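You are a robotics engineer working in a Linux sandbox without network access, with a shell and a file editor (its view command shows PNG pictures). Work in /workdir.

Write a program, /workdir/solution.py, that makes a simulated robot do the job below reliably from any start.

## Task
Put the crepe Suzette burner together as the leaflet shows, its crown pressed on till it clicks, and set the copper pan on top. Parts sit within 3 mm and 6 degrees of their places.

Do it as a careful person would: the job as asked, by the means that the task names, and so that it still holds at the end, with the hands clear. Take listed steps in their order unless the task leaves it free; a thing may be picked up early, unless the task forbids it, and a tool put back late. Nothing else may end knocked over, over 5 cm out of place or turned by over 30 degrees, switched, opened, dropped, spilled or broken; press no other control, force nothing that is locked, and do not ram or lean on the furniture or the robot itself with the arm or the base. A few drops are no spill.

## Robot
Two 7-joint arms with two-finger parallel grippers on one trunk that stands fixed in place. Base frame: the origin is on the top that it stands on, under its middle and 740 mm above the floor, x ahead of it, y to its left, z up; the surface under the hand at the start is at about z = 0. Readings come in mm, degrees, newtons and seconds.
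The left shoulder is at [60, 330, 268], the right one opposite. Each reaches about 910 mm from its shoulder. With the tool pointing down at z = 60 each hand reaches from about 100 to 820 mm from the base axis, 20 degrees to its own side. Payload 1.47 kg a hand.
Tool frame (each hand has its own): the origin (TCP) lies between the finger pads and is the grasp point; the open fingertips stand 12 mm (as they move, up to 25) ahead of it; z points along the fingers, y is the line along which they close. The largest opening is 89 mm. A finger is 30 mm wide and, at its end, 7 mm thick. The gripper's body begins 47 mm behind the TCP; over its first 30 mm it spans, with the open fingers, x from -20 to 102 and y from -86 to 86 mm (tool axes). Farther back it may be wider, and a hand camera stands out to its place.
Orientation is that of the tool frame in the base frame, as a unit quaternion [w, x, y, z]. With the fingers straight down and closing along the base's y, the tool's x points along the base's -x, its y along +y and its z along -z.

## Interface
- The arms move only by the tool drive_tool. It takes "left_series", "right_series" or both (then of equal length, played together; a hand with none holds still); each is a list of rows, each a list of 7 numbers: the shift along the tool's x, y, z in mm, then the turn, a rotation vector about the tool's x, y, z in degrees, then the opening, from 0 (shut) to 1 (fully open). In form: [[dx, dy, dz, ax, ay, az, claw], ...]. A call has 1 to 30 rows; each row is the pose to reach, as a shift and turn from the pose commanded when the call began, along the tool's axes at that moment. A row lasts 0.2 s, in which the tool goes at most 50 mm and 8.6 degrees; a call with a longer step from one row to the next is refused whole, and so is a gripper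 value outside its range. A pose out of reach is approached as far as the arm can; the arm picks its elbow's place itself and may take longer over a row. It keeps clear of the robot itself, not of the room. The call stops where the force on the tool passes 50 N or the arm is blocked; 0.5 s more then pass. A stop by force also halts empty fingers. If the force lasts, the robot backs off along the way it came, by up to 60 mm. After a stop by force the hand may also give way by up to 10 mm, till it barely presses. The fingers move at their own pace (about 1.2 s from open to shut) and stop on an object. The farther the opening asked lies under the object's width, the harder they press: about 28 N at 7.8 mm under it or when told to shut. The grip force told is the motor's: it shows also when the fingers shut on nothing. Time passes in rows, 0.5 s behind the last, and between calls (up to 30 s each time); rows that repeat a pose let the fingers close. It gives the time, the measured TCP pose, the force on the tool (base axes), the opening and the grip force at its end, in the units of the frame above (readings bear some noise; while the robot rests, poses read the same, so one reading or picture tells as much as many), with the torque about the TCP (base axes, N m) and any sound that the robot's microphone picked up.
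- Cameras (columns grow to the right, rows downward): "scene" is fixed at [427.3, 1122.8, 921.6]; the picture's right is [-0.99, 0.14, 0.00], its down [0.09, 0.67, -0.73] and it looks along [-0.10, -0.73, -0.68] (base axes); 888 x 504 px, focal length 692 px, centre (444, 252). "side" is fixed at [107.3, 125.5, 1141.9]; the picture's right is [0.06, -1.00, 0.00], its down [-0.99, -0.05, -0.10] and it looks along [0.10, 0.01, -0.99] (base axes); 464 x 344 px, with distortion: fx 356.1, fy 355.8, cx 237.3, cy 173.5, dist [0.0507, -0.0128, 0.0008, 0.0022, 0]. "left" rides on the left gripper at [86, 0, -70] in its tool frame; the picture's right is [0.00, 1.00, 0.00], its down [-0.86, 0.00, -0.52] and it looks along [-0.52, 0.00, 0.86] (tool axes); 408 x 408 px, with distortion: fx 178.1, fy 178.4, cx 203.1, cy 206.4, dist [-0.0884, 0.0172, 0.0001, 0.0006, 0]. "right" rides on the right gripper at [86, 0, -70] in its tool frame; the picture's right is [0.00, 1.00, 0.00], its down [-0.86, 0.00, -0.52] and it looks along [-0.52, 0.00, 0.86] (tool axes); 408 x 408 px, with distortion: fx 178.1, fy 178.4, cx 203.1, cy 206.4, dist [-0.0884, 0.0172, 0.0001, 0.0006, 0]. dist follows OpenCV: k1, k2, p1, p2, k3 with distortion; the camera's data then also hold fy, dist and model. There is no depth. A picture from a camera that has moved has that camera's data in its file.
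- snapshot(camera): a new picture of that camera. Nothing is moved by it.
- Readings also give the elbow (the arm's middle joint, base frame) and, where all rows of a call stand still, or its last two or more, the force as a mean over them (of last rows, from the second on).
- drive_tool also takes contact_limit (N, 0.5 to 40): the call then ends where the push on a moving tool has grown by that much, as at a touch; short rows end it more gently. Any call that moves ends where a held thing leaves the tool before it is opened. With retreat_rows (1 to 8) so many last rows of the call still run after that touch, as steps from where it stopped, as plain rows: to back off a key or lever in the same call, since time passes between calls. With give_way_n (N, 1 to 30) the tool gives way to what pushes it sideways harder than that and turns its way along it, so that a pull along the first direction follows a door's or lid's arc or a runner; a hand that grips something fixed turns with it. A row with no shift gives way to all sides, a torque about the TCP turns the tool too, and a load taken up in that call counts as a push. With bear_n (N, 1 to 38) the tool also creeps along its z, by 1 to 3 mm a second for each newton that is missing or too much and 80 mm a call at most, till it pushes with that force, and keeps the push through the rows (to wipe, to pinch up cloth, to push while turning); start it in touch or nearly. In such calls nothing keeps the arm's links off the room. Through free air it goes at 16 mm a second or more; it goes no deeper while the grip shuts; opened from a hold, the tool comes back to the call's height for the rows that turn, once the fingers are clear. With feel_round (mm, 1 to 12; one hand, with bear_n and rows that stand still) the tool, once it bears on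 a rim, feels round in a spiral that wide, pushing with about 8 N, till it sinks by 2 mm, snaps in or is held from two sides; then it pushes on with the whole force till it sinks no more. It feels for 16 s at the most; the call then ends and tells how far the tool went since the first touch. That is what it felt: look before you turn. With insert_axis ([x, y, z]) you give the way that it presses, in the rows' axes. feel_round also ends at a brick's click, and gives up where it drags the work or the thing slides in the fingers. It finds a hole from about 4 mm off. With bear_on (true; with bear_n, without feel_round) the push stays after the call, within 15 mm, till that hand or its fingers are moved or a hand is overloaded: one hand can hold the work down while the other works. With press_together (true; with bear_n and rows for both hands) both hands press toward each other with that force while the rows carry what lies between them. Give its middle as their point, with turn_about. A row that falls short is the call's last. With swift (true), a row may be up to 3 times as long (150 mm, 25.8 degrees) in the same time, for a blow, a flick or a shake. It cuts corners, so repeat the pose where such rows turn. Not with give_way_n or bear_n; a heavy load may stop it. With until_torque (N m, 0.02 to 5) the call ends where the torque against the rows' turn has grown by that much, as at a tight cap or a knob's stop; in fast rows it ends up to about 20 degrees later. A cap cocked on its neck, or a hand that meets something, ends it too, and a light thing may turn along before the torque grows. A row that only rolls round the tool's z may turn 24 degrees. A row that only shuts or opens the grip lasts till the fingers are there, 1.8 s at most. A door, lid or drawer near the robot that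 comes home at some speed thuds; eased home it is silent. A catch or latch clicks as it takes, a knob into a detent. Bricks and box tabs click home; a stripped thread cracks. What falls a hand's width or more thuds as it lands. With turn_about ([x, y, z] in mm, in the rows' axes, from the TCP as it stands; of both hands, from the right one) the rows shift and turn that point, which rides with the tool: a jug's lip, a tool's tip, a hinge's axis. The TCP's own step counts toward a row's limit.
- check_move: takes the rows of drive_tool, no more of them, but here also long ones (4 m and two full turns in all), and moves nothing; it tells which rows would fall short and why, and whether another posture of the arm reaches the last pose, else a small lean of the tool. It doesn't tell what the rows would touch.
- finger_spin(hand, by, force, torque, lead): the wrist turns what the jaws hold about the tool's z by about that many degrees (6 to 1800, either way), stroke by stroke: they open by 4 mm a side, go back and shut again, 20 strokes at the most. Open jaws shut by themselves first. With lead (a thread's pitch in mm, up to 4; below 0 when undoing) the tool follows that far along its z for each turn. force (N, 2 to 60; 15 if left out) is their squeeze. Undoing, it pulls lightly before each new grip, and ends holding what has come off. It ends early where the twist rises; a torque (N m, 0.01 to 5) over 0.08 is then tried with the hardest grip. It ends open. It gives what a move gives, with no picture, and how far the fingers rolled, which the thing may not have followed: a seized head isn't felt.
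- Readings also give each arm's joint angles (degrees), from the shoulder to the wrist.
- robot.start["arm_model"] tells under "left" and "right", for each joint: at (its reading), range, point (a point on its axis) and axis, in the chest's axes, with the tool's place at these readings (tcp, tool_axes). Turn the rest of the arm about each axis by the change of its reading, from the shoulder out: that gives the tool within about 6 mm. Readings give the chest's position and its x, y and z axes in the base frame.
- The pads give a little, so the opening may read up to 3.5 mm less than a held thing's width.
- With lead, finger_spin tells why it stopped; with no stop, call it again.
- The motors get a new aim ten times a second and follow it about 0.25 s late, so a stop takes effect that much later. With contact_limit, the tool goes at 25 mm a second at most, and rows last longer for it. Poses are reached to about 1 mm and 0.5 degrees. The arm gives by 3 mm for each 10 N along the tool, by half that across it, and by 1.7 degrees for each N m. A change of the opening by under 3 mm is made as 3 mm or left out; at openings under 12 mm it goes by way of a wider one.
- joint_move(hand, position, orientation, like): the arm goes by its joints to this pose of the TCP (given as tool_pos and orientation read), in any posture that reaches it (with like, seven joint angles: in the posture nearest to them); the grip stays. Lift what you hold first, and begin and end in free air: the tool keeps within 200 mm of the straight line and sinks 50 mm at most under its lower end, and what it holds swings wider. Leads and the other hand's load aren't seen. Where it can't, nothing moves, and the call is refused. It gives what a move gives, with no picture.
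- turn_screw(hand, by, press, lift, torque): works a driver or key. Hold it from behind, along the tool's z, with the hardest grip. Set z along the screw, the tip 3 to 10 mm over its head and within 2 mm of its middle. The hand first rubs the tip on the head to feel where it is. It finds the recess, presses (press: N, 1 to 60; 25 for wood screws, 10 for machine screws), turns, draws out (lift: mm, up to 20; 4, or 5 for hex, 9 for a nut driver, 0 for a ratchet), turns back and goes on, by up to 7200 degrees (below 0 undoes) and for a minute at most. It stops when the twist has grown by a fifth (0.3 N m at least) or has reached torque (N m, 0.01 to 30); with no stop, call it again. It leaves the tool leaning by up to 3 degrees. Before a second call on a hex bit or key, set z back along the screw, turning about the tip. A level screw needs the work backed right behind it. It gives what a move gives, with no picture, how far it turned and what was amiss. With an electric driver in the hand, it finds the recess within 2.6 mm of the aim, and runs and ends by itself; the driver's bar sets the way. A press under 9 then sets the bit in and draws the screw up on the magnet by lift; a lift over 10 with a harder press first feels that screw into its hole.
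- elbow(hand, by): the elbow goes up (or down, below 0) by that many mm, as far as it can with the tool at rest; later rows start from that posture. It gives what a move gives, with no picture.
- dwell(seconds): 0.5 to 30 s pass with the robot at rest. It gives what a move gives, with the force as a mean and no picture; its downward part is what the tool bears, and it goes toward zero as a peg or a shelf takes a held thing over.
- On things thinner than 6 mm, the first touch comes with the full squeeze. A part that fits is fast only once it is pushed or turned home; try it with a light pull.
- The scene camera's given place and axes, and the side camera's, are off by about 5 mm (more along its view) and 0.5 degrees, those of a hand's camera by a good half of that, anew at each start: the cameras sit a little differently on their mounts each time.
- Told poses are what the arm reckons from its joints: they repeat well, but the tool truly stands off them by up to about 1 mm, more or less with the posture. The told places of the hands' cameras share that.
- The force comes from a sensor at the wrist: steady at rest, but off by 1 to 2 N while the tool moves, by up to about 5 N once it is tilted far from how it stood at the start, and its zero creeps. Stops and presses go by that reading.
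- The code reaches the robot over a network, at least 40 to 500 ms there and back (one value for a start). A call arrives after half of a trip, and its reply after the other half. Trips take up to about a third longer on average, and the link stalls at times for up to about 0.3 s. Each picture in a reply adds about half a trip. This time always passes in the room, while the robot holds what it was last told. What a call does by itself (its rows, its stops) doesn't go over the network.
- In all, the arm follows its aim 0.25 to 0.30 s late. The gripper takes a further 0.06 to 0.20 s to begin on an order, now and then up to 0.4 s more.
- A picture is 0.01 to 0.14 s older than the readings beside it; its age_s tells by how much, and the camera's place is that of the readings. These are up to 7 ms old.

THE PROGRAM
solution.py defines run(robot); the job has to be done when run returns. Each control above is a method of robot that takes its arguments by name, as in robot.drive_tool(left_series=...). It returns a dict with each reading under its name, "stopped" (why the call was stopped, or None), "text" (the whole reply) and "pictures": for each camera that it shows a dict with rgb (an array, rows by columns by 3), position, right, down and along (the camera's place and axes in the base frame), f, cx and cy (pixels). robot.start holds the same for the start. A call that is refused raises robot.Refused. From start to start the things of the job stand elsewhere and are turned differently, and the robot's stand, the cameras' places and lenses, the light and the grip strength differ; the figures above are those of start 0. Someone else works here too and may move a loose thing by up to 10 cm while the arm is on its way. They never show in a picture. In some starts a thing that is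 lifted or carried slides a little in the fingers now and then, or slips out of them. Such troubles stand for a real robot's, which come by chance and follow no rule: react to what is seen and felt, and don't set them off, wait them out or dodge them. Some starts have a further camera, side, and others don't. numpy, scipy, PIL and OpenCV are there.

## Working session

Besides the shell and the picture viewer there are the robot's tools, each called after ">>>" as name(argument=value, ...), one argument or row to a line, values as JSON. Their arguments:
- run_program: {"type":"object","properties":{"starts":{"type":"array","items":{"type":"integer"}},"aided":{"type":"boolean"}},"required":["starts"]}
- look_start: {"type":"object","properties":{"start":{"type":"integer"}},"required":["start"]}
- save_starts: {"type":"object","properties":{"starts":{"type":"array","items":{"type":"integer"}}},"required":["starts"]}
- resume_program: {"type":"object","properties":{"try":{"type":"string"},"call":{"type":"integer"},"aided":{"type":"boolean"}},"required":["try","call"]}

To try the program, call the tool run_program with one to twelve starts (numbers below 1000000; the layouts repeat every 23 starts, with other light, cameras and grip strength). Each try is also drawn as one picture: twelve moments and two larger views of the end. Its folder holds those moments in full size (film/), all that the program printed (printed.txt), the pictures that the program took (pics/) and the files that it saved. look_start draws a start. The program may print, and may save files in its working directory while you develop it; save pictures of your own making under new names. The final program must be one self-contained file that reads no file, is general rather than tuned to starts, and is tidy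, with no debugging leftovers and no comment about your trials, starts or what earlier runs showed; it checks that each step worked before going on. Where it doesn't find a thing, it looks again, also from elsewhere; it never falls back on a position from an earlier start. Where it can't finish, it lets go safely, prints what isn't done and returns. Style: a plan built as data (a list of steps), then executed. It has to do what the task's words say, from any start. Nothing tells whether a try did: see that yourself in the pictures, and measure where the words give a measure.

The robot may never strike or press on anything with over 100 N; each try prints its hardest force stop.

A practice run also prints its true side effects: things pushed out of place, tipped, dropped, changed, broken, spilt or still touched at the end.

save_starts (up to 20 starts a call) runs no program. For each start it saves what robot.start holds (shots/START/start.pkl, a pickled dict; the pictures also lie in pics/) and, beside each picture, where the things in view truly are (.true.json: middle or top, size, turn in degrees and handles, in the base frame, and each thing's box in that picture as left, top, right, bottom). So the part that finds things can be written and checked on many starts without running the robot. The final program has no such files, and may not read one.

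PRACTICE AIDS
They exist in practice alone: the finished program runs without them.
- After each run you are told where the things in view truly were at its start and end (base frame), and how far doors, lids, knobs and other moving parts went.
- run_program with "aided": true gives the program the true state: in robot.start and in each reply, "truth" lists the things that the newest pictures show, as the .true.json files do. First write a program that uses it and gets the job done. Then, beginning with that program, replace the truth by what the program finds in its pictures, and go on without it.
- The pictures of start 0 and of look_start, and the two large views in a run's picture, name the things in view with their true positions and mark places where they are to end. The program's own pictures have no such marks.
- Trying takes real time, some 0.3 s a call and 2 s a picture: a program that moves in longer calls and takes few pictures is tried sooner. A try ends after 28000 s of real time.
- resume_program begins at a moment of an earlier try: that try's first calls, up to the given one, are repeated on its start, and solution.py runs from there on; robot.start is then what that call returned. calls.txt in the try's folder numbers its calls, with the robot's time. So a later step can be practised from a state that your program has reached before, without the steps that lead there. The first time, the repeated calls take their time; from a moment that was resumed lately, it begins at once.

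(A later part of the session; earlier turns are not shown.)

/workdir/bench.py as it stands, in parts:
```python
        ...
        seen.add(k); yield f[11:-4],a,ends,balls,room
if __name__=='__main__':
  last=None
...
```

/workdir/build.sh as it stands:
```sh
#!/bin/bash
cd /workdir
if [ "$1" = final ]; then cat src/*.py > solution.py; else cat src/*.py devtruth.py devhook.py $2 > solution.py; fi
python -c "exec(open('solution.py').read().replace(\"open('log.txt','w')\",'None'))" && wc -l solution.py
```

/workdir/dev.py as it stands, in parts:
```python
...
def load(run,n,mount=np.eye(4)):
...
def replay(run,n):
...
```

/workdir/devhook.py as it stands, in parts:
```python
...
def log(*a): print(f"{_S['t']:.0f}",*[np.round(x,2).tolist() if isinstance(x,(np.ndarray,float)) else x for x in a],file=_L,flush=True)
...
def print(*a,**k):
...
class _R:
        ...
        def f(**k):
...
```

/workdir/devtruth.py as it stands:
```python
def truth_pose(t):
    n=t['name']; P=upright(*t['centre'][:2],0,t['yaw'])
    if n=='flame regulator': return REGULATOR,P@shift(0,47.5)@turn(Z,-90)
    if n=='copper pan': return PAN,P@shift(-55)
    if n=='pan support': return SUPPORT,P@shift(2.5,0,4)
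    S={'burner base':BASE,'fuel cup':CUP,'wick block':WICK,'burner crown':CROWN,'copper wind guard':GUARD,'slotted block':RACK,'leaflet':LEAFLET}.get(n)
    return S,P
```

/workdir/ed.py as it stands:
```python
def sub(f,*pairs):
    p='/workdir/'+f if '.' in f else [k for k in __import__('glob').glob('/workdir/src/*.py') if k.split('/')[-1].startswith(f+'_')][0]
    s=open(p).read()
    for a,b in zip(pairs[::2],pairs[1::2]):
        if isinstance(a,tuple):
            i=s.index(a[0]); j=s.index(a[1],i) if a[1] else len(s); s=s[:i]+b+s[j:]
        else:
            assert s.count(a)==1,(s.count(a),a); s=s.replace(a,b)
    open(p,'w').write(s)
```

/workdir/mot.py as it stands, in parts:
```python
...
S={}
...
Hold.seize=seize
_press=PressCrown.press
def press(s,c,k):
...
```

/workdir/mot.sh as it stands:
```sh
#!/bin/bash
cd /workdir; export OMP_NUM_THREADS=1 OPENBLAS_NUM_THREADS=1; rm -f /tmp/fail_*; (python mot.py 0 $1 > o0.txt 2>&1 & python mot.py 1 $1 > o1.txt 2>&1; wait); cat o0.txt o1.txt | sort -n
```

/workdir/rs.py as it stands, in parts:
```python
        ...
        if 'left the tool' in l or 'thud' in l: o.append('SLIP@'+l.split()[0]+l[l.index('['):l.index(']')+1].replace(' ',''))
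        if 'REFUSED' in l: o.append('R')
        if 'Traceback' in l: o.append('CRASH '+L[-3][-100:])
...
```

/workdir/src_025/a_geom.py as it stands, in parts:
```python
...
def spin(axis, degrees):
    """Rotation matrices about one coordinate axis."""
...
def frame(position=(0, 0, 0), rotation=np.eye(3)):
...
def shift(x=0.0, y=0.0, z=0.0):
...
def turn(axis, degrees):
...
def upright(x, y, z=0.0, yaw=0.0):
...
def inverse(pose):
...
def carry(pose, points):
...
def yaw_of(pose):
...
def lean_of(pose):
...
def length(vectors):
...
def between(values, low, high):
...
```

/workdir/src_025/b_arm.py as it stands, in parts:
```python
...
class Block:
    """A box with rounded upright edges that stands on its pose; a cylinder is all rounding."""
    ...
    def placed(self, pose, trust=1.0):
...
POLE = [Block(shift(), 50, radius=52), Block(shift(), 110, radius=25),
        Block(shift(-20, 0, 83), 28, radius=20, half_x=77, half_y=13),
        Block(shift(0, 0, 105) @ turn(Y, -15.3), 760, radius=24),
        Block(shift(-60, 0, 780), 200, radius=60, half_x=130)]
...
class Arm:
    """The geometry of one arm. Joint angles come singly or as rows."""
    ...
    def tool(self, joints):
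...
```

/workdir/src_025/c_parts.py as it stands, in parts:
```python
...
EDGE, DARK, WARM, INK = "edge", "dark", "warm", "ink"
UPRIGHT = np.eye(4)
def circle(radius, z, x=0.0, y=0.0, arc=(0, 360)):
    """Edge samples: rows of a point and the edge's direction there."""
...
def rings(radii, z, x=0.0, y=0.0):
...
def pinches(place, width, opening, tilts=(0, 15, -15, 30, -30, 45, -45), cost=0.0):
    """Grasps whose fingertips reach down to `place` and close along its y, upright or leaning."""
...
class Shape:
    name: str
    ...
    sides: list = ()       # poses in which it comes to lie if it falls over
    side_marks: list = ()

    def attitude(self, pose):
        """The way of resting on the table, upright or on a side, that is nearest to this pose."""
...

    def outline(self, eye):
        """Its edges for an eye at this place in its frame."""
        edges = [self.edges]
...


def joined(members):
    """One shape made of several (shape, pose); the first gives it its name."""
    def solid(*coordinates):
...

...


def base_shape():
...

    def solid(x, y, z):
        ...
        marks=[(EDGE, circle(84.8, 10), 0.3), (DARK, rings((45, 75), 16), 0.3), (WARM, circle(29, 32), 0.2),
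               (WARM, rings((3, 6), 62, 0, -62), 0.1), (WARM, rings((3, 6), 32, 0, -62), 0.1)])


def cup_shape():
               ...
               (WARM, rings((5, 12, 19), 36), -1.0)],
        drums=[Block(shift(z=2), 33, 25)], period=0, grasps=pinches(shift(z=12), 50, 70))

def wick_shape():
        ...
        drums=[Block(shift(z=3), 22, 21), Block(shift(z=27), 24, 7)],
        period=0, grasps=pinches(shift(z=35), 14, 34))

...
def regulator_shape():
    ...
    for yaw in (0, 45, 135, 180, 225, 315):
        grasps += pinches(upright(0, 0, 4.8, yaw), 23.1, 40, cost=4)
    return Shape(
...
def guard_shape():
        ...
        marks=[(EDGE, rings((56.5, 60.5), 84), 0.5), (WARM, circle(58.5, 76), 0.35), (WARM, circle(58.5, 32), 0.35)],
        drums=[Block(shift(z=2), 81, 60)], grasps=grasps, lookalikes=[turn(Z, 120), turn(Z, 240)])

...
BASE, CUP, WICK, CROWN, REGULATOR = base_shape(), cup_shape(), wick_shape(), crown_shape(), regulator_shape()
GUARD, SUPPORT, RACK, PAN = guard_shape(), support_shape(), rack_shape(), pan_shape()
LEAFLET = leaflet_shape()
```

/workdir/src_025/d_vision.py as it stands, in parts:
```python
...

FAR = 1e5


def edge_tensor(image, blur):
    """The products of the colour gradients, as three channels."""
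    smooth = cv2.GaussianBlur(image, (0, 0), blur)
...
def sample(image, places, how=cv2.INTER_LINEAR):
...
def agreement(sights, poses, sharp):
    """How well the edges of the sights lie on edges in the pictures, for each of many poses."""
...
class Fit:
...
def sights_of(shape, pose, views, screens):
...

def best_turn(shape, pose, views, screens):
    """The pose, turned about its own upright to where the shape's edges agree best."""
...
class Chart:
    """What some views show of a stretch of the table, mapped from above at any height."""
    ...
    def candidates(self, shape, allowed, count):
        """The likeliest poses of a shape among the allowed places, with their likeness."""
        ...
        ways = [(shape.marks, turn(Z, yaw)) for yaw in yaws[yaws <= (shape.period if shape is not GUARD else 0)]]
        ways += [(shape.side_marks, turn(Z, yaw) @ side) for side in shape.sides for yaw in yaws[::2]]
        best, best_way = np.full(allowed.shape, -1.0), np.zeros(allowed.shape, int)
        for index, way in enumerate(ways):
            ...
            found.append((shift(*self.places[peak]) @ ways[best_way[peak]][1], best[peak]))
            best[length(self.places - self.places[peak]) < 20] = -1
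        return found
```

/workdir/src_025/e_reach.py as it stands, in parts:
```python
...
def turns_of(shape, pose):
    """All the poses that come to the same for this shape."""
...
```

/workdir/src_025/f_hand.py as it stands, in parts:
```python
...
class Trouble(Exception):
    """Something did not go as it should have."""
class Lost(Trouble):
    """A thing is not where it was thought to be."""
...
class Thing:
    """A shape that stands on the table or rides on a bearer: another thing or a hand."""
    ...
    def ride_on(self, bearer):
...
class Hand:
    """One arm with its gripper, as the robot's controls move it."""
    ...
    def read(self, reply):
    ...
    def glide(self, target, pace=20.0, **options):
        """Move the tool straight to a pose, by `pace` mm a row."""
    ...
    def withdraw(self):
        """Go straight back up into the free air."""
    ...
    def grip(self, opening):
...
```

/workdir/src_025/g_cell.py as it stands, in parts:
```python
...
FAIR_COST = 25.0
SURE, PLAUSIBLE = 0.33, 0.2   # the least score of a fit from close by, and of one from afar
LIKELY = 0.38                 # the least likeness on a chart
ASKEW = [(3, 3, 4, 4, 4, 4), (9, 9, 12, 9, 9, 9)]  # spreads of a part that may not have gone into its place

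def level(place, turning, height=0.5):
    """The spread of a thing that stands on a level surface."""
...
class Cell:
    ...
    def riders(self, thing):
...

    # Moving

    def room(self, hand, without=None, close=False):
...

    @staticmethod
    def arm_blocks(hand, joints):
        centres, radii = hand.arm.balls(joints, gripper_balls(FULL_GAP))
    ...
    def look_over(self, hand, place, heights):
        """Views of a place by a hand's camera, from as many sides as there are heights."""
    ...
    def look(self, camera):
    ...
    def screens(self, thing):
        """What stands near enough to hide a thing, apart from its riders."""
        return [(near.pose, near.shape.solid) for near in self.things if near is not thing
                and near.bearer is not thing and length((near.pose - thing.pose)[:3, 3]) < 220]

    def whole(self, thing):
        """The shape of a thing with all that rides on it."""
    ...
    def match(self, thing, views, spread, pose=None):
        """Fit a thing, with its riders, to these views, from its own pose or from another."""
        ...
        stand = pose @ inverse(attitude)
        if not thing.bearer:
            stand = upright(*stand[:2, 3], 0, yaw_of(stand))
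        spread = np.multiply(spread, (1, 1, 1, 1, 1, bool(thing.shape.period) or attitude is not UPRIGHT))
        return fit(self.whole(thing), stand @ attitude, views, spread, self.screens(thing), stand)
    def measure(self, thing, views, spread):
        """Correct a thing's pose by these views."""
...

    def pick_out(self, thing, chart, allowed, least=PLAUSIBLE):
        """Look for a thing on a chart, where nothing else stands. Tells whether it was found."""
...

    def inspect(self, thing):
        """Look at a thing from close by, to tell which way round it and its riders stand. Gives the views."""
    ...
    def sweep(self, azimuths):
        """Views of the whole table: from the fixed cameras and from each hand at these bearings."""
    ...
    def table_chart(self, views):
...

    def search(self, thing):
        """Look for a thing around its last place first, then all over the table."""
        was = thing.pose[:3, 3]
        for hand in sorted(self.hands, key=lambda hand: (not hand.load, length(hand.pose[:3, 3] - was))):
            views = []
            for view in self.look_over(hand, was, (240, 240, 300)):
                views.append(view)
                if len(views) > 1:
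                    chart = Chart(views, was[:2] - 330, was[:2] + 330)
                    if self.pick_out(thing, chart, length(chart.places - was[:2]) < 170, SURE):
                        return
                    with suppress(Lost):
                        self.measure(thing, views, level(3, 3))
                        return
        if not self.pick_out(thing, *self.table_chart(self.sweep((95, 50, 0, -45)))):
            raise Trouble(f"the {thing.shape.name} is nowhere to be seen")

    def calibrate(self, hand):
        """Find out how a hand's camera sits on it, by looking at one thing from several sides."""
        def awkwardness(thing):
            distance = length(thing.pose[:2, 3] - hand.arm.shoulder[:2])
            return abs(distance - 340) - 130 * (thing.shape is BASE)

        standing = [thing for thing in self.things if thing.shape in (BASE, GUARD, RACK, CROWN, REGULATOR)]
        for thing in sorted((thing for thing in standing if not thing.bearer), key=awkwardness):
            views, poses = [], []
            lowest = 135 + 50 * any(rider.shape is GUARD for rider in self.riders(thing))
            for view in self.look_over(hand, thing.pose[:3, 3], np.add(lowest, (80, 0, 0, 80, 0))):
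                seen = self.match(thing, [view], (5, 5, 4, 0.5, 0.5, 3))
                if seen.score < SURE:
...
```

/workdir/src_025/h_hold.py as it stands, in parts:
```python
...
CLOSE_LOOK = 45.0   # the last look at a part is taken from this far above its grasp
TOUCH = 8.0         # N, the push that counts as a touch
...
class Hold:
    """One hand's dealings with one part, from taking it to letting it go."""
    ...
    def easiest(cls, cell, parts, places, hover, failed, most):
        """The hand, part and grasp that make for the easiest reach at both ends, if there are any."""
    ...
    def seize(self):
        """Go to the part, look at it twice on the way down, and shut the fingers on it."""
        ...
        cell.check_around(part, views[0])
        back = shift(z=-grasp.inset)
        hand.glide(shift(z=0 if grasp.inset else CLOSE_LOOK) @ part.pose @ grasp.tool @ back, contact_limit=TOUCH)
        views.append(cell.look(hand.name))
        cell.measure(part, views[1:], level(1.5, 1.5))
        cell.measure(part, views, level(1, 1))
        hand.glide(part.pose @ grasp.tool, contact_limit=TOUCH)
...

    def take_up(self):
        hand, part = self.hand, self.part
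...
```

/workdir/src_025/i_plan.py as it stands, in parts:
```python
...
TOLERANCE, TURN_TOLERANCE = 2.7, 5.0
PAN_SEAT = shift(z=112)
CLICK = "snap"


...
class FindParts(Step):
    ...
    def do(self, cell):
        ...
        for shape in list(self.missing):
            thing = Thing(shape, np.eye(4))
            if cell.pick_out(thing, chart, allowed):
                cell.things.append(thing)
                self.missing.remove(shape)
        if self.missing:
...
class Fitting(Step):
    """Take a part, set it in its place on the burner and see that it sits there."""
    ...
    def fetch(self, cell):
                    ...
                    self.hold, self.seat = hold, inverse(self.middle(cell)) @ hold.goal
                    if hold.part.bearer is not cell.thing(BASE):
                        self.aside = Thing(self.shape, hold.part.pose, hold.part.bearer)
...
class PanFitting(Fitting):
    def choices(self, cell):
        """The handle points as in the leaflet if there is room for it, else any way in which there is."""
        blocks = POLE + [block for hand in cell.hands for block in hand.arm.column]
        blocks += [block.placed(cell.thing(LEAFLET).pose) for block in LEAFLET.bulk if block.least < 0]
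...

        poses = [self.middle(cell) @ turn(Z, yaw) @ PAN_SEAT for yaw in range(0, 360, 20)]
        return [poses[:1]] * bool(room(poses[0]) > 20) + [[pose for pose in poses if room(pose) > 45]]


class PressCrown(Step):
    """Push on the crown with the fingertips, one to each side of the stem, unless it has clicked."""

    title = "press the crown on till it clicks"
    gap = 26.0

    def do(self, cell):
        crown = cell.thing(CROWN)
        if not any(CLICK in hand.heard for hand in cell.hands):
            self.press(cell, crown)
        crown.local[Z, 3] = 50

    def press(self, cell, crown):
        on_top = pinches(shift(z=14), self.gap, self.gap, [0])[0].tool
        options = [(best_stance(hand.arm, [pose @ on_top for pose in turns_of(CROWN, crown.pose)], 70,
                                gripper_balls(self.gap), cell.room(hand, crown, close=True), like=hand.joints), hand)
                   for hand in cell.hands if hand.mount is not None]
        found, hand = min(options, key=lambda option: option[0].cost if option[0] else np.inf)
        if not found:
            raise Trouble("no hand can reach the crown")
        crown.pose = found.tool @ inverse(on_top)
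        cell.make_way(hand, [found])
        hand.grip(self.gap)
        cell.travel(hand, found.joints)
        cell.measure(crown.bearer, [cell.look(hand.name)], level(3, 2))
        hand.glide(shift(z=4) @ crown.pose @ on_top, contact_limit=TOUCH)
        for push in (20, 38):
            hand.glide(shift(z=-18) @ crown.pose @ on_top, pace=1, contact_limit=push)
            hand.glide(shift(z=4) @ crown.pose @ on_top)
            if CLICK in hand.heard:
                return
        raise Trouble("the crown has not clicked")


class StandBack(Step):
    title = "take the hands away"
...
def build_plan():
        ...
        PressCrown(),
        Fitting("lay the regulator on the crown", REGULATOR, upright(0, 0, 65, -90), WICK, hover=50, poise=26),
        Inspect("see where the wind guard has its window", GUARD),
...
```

```bash
cd /workdir && cat > /tmp/e.py <<'E'
from ed import sub
sub('c',
"""    side_marks: list = ()
""","""    side_marks: list = ()
""",
"""    def outline(self, eye):
""","""    def propped(self, pose):
        \"\"\"Whether in this pose it would be lying on something other than the table.\"\"\"
        stand = pose @ inverse(self.attitude(pose))
        return lean_of(stand) > 5 or stand[Z, 3] > 5

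    def outline(self, eye):
""",
"""def joined(members):""","""def rolling(radius):
    \"\"\"The sides of a round thing.\"\"\"
    return [shift(z=radius) @ turn(X, 90)]


def joined(members):""",
"""               (WARM, rings((3, 6), 62, 0, -62), 0.1), (WARM, rings((3, 6), 32, 0, -62), 0.1)])
""","""               (WARM, rings((3, 6), 62, 0, -62), 0.1), (WARM, rings((3, 6), 32, 0, -62), 0.1)],
        grasps=[grasp for yaw in (60, 90, 120, 240, 270, 300) for grasp in
                pinches(upright(0, 0, 25.5, yaw), 62.2, 80, [0])])
""",
"period=0, grasps=pinches(shift(z=12), 50, 70))","period=0, grasps=pinches(shift(z=12), 50, 70), sides=rolling(25))",
"period=0, grasps=pinches(shift(z=35), 14, 34))","period=0, grasps=pinches(shift(z=35), 14, 34), sides=rolling(21))",
"""        drums=[Block(shift(z=2), 81, 60)], grasps=grasps, lookalikes=[turn(Z, 120), turn(Z, 240)])""",
"""        drums=[Block(shift(z=2), 81, 60)], grasps=grasps, lookalikes=[turn(Z, 120), turn(Z, 240)],
        sides=rolling(60))""",
"23.1, 40, cost=4)","23.1, 40, cost=4 + 2 * between(yaw, 90, 270))",
)
sub('d',
"FAR = 1e5\n","""FAR = 1e5
CLEAR, SURE, PLAUSIBLE = 0.6, 0.33, 0.2  # scores of a fit: beyond doubt, enough from close by, enough from afar
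LEANS = np.array([turn(Z, way) @ turn(X, lean) @ turn(Z, -way) for lean in range(0, 49, 12)
                  for way in np.linspace(0, 360, lean // 2 or 1, endpoint=False)])
""",
"def best_turn(","""def clearest(fits, enough=CLEAR):
    \"\"\"The first of some fits that is good enough, or else the best.\"\"\"
    best = Fit(UPRIGHT, 0.0, 0.0)
    for found in fits:
        best = max(best, found)
        if best.score > enough:
            break
    return best


def best_turn(""",
"for side in shape.sides for yaw in yaws[::2]]","for side in shape.sides for yaw in yaws[::2]\n                 if shape.side_marks]",
"""            best[length(self.places - self.places[peak]) < 20] = -1
        return found
""","""            best[length(self.places - self.places[peak]) < 20] = -1
        return found

    def relief(self, things):
        \"\"\"How high these things stand over each place.\"\"\"
        heights = np.zeros(self.places.shape[:2], np.float32)
        for thing in things:
            points = carry(thing.pose, thing.shape.edges[:, :3])
            under = between(self.places, points.min(0)[:2] - 2, points.max(0)[:2] + 2).all(-1)
            for z in np.arange(1, points[:, Z].max(), 2):
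                local = carry(inverse(thing.pose), np.insert(self.places[under], Z, z, 1))
                heights[under] = np.maximum(heights[under], (z + 1) * thing.shape.solid(*local.T))
        return heights

    def tumbled(self, shape, relief, middle, count):
        \"\"\"The likeliest poses of a shape that has fallen near a place and lies as low as the relief lets it.\"\"\"
        places = self.places[::2, ::2][(abs(self.places[::2, ::2] - middle) < 52).all(-1)]
        points = shape.edges[::1 + len(shape.edges) // 150, :3]
        ways = [turn(Z, yaw) @ side for side in shape.sides for yaw in range(0, 360, 12)]
        ways += [turn(Z, yaw) for yaw in range(0, 360 if shape.period and shape is not GUARD else 1, 8)]
        poses, merits = [], []
        for way in ways:
            leaning = LEANS @ frame(rotation=way[:3, :3]) @ shift(*-points.mean(0))
            lifts = np.array([
                (sample(relief, (places[:, None] + below[:, :2] - self.places[0, 0]) / self.cell, cv2.INTER_NEAREST)
                 - below[:, Z]).max(1) for below in (carry(lean, points) for lean in leaning)])
            lean, place = np.nonzero(lifts < lifts.min(0) + 4)
            poses.append(frame(np.c_[places[place], lifts[lean, place]]) @ leaning[lean])
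            sights = sights_of(shape, shift(*middle, np.median(lifts[0])) @ leaning[0], self.views, ())
            merits.append(agreement([(view, edges[::3]) for view, edges in sights], poses[-1], 0))
        poses, merits = np.vstack(poses), np.concatenate(merits)
        for _ in range(count):
            best = poses[merits.argmax()]
            merits[length((poses - best)[:, :3] @ np.c_[points[::30], np.ones(len(points[::30]))].T).max(1) < 18] = -1
            yield best
""")
sub('g',
"SURE, PLAUSIBLE = 0.33, 0.2   # the least score of a fit from close by, and of one from afar\n","",
"""        if not thing.bearer:
            stand = upright(*stand[:2, 3], 0, yaw_of(stand))
""","""        if thing.shape.propped(pose) and not thing.bearer:
            spread = np.maximum(spread, (1, 1, 1, 1.5, 1.5, 1.5))
        elif not thing.bearer:
            stand = upright(*stand[:2, 3], 0, yaw_of(stand))
""",
("    def pick_out(","    def inspect("),
'''    def confirm(self, thing, views, spread, pose):
        """Fit a thing from a first guess at its pose, which cannot tell where a guard has its window."""
        found = self.match(thing, views, spread, pose)
        if GUARD in [part.shape for part in [thing] + self.riders(thing)]:
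            found = self.match(thing, views, spread,
                               best_turn(self.whole(thing), found.pose, views, self.screens(thing)))
        return found

    def neighbours(self, thing):
        return [near for near in self.things if near is not thing and near.bearer is not thing]

    def pick_out(self, thing, chart, allowed):
        """Fits of a thing at its likeliest places on a chart, where nothing else stands."""
        points = np.dstack([chart.places, np.full(allowed.shape, 1.0)])
        for block in POLE[:1] + [hand.arm.column[0] for hand in self.hands] + [
                replace(block, bore=0).placed(near.pose) for near in self.neighbours(thing)
                for block in near.shape.bulk]:
            allowed = allowed & (np.maximum(block.distance(points), block.least) > 7)
        for pose, likeness in chart.candidates(thing.shape, allowed, 6):
            if likeness > LIKELY:
                pose = min(turns_of(thing.shape, pose), key=lambda turned: abs(yaw_of(inverse(thing.pose) @ turned)))
                yield self.confirm(thing, chart.views, level(3, 4), pose)

''',
"""        return [(near.pose, near.shape.solid) for near in self.things if near is not thing
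                and near.bearer is not thing and length((near.pose - thing.pose)[:3, 3]) < 220]
""","""        return [(near.pose, near.shape.solid) for near in self.neighbours(thing)
                if length((near.pose - thing.pose)[:3, 3]) < 220]
""",
"""    def neighbours(self, thing):
        return [near for near in self.things if near is not thing and near.bearer is not thing]

""","",
"    # Moving\n","""    def neighbours(self, thing):
        return [near for near in self.things if near is not thing and near.bearer is not thing]

    # Moving
""",
"    @staticmethod\n","""    def handle_room(self, shape, pose):
        \"\"\"How far the end of a part's handle keeps from the robot's stand and from the leaflet, on its way down.\"\"\"
        leaflet = self.thing(LEAFLET)
        blocks = POLE + [block for hand in self.hands for block in hand.arm.column]
        blocks += [block.placed(leaflet.pose) for block in LEAFLET.bulk if block.least < 0]
        end = carry(pose, shape.edges[shape.edges[:, X] > 110, :3])
        return min(block.distance(np.vstack([end, end + (0, 0, 45)])).min() for block in blocks)

    @staticmethod
""",
("    def search(","    def calibrate("),
'''    def search(self, thing):
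        """Look for a thing around its last place first, then all over the table."""
        found = clearest(self.sightings(thing, thing.pose))
        if found.score < CLEAR:
            afar = clearest(self.pick_out(thing, *self.table_chart(self.sweep((95, 50, 0, -45)))))
            if afar.score > PLAUSIBLE:
                found = max(found, clearest(self.sightings(thing, afar.pose)))
        if found.score < SURE:
            raise Trouble(f"the {thing.shape.name} is nowhere to be seen")
        thing.pose = found.pose

    def sightings(self, thing, pose):
        """Look around a pose, and give fits of a thing there: as it would stand, then as it might have fallen."""
        place = pose[:2, 3]
        for hand in sorted(self.hands, key=lambda hand: (not hand.load, length(hand.pose[:2, 3] - place))):
            views = []
            for view in self.look_over(hand, place, (240, 240, 300)):
                views.append(view)
                if len(views) > 1:
                    chart = Chart(views, place - 330, place + 330)
                    yield from self.pick_out(thing, chart, length(chart.places - place) < 170)
                    yield self.match(thing, views, level(3, 3), pose)
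            if len(views) > 1 and thing.shape not in (BASE, RACK):
                relief = chart.relief(self.neighbours(thing))
                for offset in sorted(product((0, 100, -100), repeat=2), key=length):
                    yield max(self.confirm(thing, views, TUMBLED, guess)
                              for guess in chart.tumbled(thing.shape, relief, place + offset, 6))

''',
"ASKEW = [","TUMBLED = (3, 3, 3, 7, 7, 5)  # the spread of a first guess at how a fallen part lies\nASKEW = [",
)
sub('h',
"""        back = shift(z=-grasp.inset)
        hand.glide(shift(z=0 if grasp.inset else CLOSE_LOOK) @ part.pose @ grasp.tool @ back, contact_limit=TOUCH)
""","""        back = shift(z=-grasp.inset)
        if not grasp.inset:
            back = frame(CLOSE_LOOK * (part.pose @ grasp.tool)[Z, :3] * (1, 0, 1))
        hand.glide(part.pose @ grasp.tool @ back, contact_limit=TOUCH)
""")
sub('i',
"PAN_SEAT = shift(z=112)\n","REGULATOR_SEAT, PAN_SEAT = upright(0, 0, 65, -90), shift(z=112)\n",
"""            thing = Thing(shape, np.eye(4))
            if cell.pick_out(thing, chart, allowed):
                cell.things.append(thing)
""","""            found = clearest(cell.pick_out(Thing(shape, UPRIGHT), chart, allowed), PLAUSIBLE)
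            if found.score > PLAUSIBLE:
                cell.things.append(Thing(shape, found.pose))
""",
"if hold.part.bearer is not cell.thing(BASE):","if not self.aside or not (hold.part.bearer or self.shape.propped(hold.part.pose)):",
("        blocks = POLE + [block for hand in cell.hands","class PressCrown"),
'''        poses = [self.middle(cell) @ turn(Z, yaw) @ PAN_SEAT for yaw in range(0, 360, 20)]
        as_shown = [poses[:1]] if cell.handle_room(PAN, poses[0]) > HANDLE_ROOM - 5 else []
        return as_shown + [[pose for pose in poses if cell.handle_room(PAN, pose) > 45]]


class MakeRoom(Step):
    """Slide the base a little by its ring, if a handle would otherwise meet the robot or the leaflet."""

    title = "make room for the handles"

    def __init__(self):
        self.leeway = 42.0

    def do(self, cell):
        base = cell.thing(BASE)
        slide = self.best_slide(cell, base)
        hold = slide.any() and Hold.easiest(cell, [base], [base.pose], CLOSE_LOOK, [], 2 * FAIR_COST)
        if hold:
            hold.seize()
            self.leeway -= length(slide)
            hold.slide(slide)
            self.do(cell)

    def best_slide(self, cell, base):
        blocks = POLE + [block for hand in cell.hands for block in hand.arm.column]
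        blocks += [block.placed(near.pose) for near in cell.neighbours(base) for block in near.shape.bulk]

        def drawback(slide):
            pose = frame(slide) @ base.pose
            gap = min(block.distance(carry(pose, circle(90, 10)[:, :3])).min() for block in blocks)
            return (2 * length(slide) + slide.any() * (max(50 - gap, 0) + 1000 * (gap < 8))
                    + 500 * (cell.handle_room(REGULATOR, pose @ REGULATOR_SEAT) < HANDLE_ROOM)
                    + 130 * (cell.handle_room(PAN, pose @ PAN_SEAT) < HANDLE_ROOM))

        return min([np.zeros(3)] + [spin(Z, bearing) @ (distance, 0, 0) for bearing in range(0, 360, 20)
                                    for distance in np.arange(12, self.leeway, 7)], key=drawback)


''',
'CLICK = "snap"\n','HANDLE_ROOM = 25.0\nCLICK = "snap"\n',
"""        Fitting("lay the regulator on the crown", REGULATOR, upright(0, 0, 65, -90), WICK""","""        MakeRoom(),
        Fitting("lay the regulator on the crown", REGULATOR, REGULATOR_SEAT, WICK""")
sub('h',"    def take_up(self):",'''    def slide(self, offset):
        """Draw the part along the table, let it go and see where it has come to."""
        hand, part = self.hand, self.part
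        held = inverse(hand.pose) @ part.pose
        hand.glide(frame(offset) @ hand.pose, pace=2)
        hand.grip(self.grasp.opening)
        part.pose = hand.pose @ held
        hand.withdraw()
        self.cell.measure(part, [self.cell.look(hand.name)], level(6, 4))

    def take_up(self):''')
E
python /tmp/e.py && cat > tb.py <<'E'
exec(open('dev.py').read())
def test(run,ns,shape,offs=((0,0),),was=None):
    R=[replay(run,n) for n in ns]; c=R[-1][0]; views=[v for _,v in R]
    T=[t for t in views[-1].p['truth'] if truth_pose(t)[0] is shape]
    th=min([t for t in c.things if t.shape is shape],key=lambda t:length(t.pose[:2,3]-(was if was is not None else T[0]['centre'][:2]))); th.ride_on(None)
    print(run,ns,[(t['centre'],t['yaw'],t['tilt']) for t in T])
    place=np.array(was if was is not None else th.pose[:2,3],float); chart=Chart(views,place-330,place+330); t=time.time(); rel=chart.relief(c.neighbours(th)); print('relief %.1fs'%(time.time()-t))
    best=None
    for o in offs:
        t=time.time(); G=list(chart.tumbled(shape,rel,place+o,6)); t1=time.time()-t
        F=[c.confirm(th,views,TUMBLED,g) for g in G]
        print(o,'%.0fs %.0fs'%(t1,time.time()-t-t1),*[f"| s{f.score:.2f} e{f.extent:.0f} {f.pose[:3,3].round().astype(int)} t{lean_of(g):.0f}>{lean_of(f.pose):.0f}" for f,g in zip(F,G)][:6 if not any(o) else 0],'max %.2f'%max(F).score)
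        best=max(F+([best] if best else []))
    return c,views,th,best
if __name__=='__main__':
    O=((0,0),(100,0),(0,100),(-100,0),(0,-100))
    test('025_start17',(22,23),CUP,O,(305,206))
    test('025_start4',(76,77,78),REGULATOR,O,(237,-324))
E
python tb.py
```

```text
025_start17 (22, 23) [([297.0, 209.0, 26.0], 90.0, 24)]
relief 0.1s
(0, 0) 13s 1s | s0.79 e331 [304 204   9] t12>24 | s0.80 e330 [304 204   9] t36>24 | s0.54 e339 [289 211  13] t24>7 | s0.47 e334 [297 217   2] t24>10 | s0.38 e196 [309 206  24] t90>86 | s0.46 e331 [293 212   1] t0>1 max 0.80
(100, 0) 12s 1s max 0.65
(0, 100) 12s 0s max 0.40
(-100, 0) 13s 0s max 0.28
(0, -100) 12s 0s max 0.61
025_start4 (76, 77, 78) [([189.0, -302.0, 53.0], -115.0, 40)]
relief 0.1s
(0, 0) 19s 1s | s0.80 e914 [ 226 -318   78] t36>40 | s0.80 e911 [ 226 -318   78] t48>40 | s0.80 e900 [ 226 -318   78] t48>40 | s0.18 e753 [ 167 -281   38] t48>68 | s0.80 e884 [ 226 -318   78] t36>40 | s0.80 e915 [ 226 -318   78] t36>40 max 0.80
(100, 0) 9s 1s max 0.26
(0, 100) 10s 1s max 0.24
(-100, 0) 10s 1s max 0.30
(0, -100) 10s 1s max 0.21
```

```bash
cd /workdir && cat > /tmp/b.py <<'E'
exec(open('tb.py').read().split("if __name__")[0])
c,views,th,best=test('025_start17',(22,23,27),CUP,((0,0),(100,0),(0,-100),(100,100),(100,-100)),(305,206))
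for o in ((100,0),(0,-100)):
    c,views,th,best=test('025_start17',(22,23),CUP,(o,),(305,206)); print(best.pose[:3,3],lean_of(best.pose),best.extent,[(t.shape.name,t.pose[:2,3].round()) for t in c.things if t.shape in (BASE,REGULATOR,GUARD)])
E
python /tmp/b.py
```

```text
025_start17 (22, 23, 27) [([297.0, 209.0, 26.0], 90.0, 24)]
relief 0.1s
(0, 0) 18s 1s | s0.77 e500 [304 204   9] t12>24 | s0.78 e499 [304 204   9] t36>24 | s0.44 e504 [289 212   4] t24>7 | s0.42 e500 [285 213   4] t0>13 | s0.40 e516 [299 215   7] t24>11 | s0.37 e279 [309 205  21] t86>87 max 0.78
(100, 0) 13s 1s max 0.51
(0, -100) 16s 1s max 0.30
(100, 100) 13s 0s max 0.32
(100, -100) 10s 1s max 0.52
025_start17 (22, 23) [([297.0, 209.0, 26.0], 90.0, 24)]
relief 0.1s
(100, 0) 12s 1s max 0.65
[367.19 153.08  57.1 ] 147.46171783353995 155.5863522772832 [('burner base', array([377., 144.])), ('wind guard', array([187.,  55.])), ('flame regulator', array([348., 297.]))]
025_start17 (22, 23) [([297.0, 209.0, 26.0], 90.0, 24)]
relief 0.2s
(0, -100) 12s 0s max 0.61
[369.89 154.08  59.41] 155.26281314160104 165.87494446256017 [('burner base', array([377., 144.])), ('wind guard', array([187.,  55.])), ('flame regulator', array([348., 297.]))]
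```

```bash
cd /workdir && python - <<'E'
from ed import sub
sub('mot.py',"_press=PressCrown.press","""_slide=Hold.slide
def slide(s,o): S['o'].append(f'slide{o[:2].round()}'); _slide(s,o)
Hold.slide=slide
_press=PressCrown.press""")
E
timeout 570 ./mot.sh
```

```text
0 cL6 bL4 cL3 rL2 gL3 sL6 sL4 sL6 pR7 | way4290 high0.34 lean2 x123 n88 none0 t0/25
1 cL6 bL9 cL6 rL2 gL1 sL6 sR7 sR4 pR4 | way5004 high0.37 lean8 x-35 n115 none0 t2/38
2 cL8 bL3 cL1 bL4 slide[-31.  11.] rL10 gL1 sL3 sL4 sL3 pL8 | way3362 high0.50 lean1 x40 n69 none0 t0/23
3 cR2 bL5 cL4 rR7 gR1 sL4 sL5 sL4 pL13/ | way5691 high0.64 lean57 x143 n93 none0 t3/26
4 cL5 bL3 cL3 bL10 slide[19.  0.] rR8 gL0 sR4 sR7 sR8 pR9 | way4497 high0.33 lean2 x172 n91 none0 t2/29
5 cL3 bL3 cL1 rL6 gR5 sR3 sR5 sL3 pR4 | way4048 high0.34 lean2 x32 n88 none0 t2/31
6 cR4 bR2 cR6 rR3 gL1 sR3 sL19 sL22 sR3 pL5 | way4262 high0.34 lean3 x31 n97 none0 t1/33
7 cL4 bL2 cL1 rL8 gL1 sL3 sL3 sL3 pL2 | way4523 high0.37 lean4 x115 n79 none0 t0/21
8 cL7 bL3 cL2 rL3 gL1 sL3 sR3 sL5 pR6 | way4550 high0.37 lean2 x-0 n88 none0 t1/26
9 cR7 bR3 cL9 bR4 slide[-31.  11.] rR1 gR5 sR3 sR4 sR4 pR5 | way5023 high0.31 lean1 x28 n95 none0 t0/27
10 cR2 bL5 cL3 rL2 gL1 sL3 sL4 sR5 pR3 | way3765 high0.39 lean2 x179 n77 none0 t0/24
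11 cR3 bL6 cL1 rR5 gR1 sL3 sL3 sL4 pL9 | way3396 high0.51 lean2 x122 n75 none0 t1/24
12 cR3 bL5 cL3 rL9 gR1 sL6 sL5 sL4 pR13 | way4196 high0.42 lean3 x182 n93 none0 t0/27
13 cL6 bL2 cL6 rL1 gL0 sR6 sL7 sL6 pR6 | way5198 high0.38 lean6 x-22 n103 none0 t3/32
14 cL5 bL3 cL1 rL3 gL1 sL6 sL6 sL9 pL12 | way4172 high0.46 lean4 x108 n73 none0 t0/25
15 cR5 bR3 cL3 rL1 gR4 sL5 sL4 sL6 pR9 | way4528 high0.47 lean2 x16 n93 none0 t1/27
16 cL4 bL5 cL1 rL4 gL1 sL3 sL3 sL4 pR5 | way3512 high0.42 lean2 x184 n74 none0 t0/24
17 cR5 bL6 cL4 rR4 gL1 sL3 sL4 sL3 pL13 | way3699 high0.38 lean2 x143 n78 none0 t0/22
18 cL3 bL2 cL1 rL5 gR1 sL3 sR4 sL7 pR7 | way3305 high0.43 lean3 x69 n81 none0 t1/24
19 cL8^/ bL4 cL4 rL5 gL1 sL4 sL5 sL5 pR11 | way4586 high0.55 lean32 x114 n81 none0 t1/28
20 cL7 bL4 cL1 rL3 gL1 sL3 sL4 sL3 pL13 | way3199 high0.52 lean3 x136 n66 none0 t0/22
21 cL6 bL3 cL1 rL4 gL1 sL5 sL5 sL6 pR18^/ | way4858 high0.57 lean46 x155 n84 none0 t0/24
22 cL5 bL3 cL2 rR3 gL1 sL4 sL3 sL4 pR6 | way4007 high0.42 lean3 x162 n81 none0 t0/23
```

```bash
cd /workdir && cat > drop.py <<'E'
# practice only: let parts fall at random points of the carry, to exercise the recovery
_D=dict(at=None,done=set(),rng=None)
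_lowp=Arm.low_path
def _lp(self,guide,balls,room):
    path=_lowp(self,guide,balls,room); _D['at']=None
    c=_S['cell']; h=[k for k in c.hands if k.arm is self][0]; b=c.thing(BASE).pose[:2,3]
    if _D['rng'] is None: _D['rng']=np.random.default_rng(int(abs(c.robot.start['left_tool_pos'][0]*1000+c.robot.start['pictures']['scene']['position'][0]*77)))
    if not path or id(h.load) in _D['done'] or min(length(b-k) for k in SKIP)<45: return path
    _D['done'].add(id(h.load))
    if _D['rng'].random()>CHANCE.get(h.load.shape,0): return path
    Q=[(i,q) for i,(a,e) in enumerate(zip(path,path[1:])) for q in np.linspace(a,e,12)[1:]]
    P=np.array([(self.tool(q)@h.load.local)[:2,3] for _,q in Q]); want=_D['rng'].uniform(*NEAR)
    i,q=Q[abs(length(P-b)-want).argmin()]; _D['at']=q
    return path[:i+1]+[q]+path[i+1:]
Arm.low_path=_lp
_sw=Hand.swing
def _s(self,goal):
    _sw(self,goal)
    if goal is _D['at']:
        _D['at']=None; log('DROP',self.load.shape.name,self.load.pose[:3,3]-np.r_[_S['cell'].thing(BASE).pose[:2,3],0])
        self.grip(min(self.gap+16,89)); self.grip(0)
        if self.load: thing,self.load=self.load,None; thing.ride_on(None); raise Lost(thing)
Hand.swing=_s
_ci=Cell.__init__
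def _i(self,r): _ci(self,r); _S['cell']=self
Cell.__init__=_i
SKIP=[(237,-324),(425,213),(403,-289)]
CHANCE={CUP:.6,WICK:.6,CROWN:.6,REGULATOR:.6,GUARD:.6,SUPPORT:.3,PAN:.4}; NEAR=(60,190)
E
python - <<'E'
from ed import sub
sub('rs.py',"        if 'REFUSED' in l:","        if ' DROP ' in l: o.append('DROP:'+l.split('DROP ')[1].split(' [')[0].split()[-1])\n        if 'REFUSED' in l:")
E
./build.sh dev drop.py
```

```text
2236 solution.py
```

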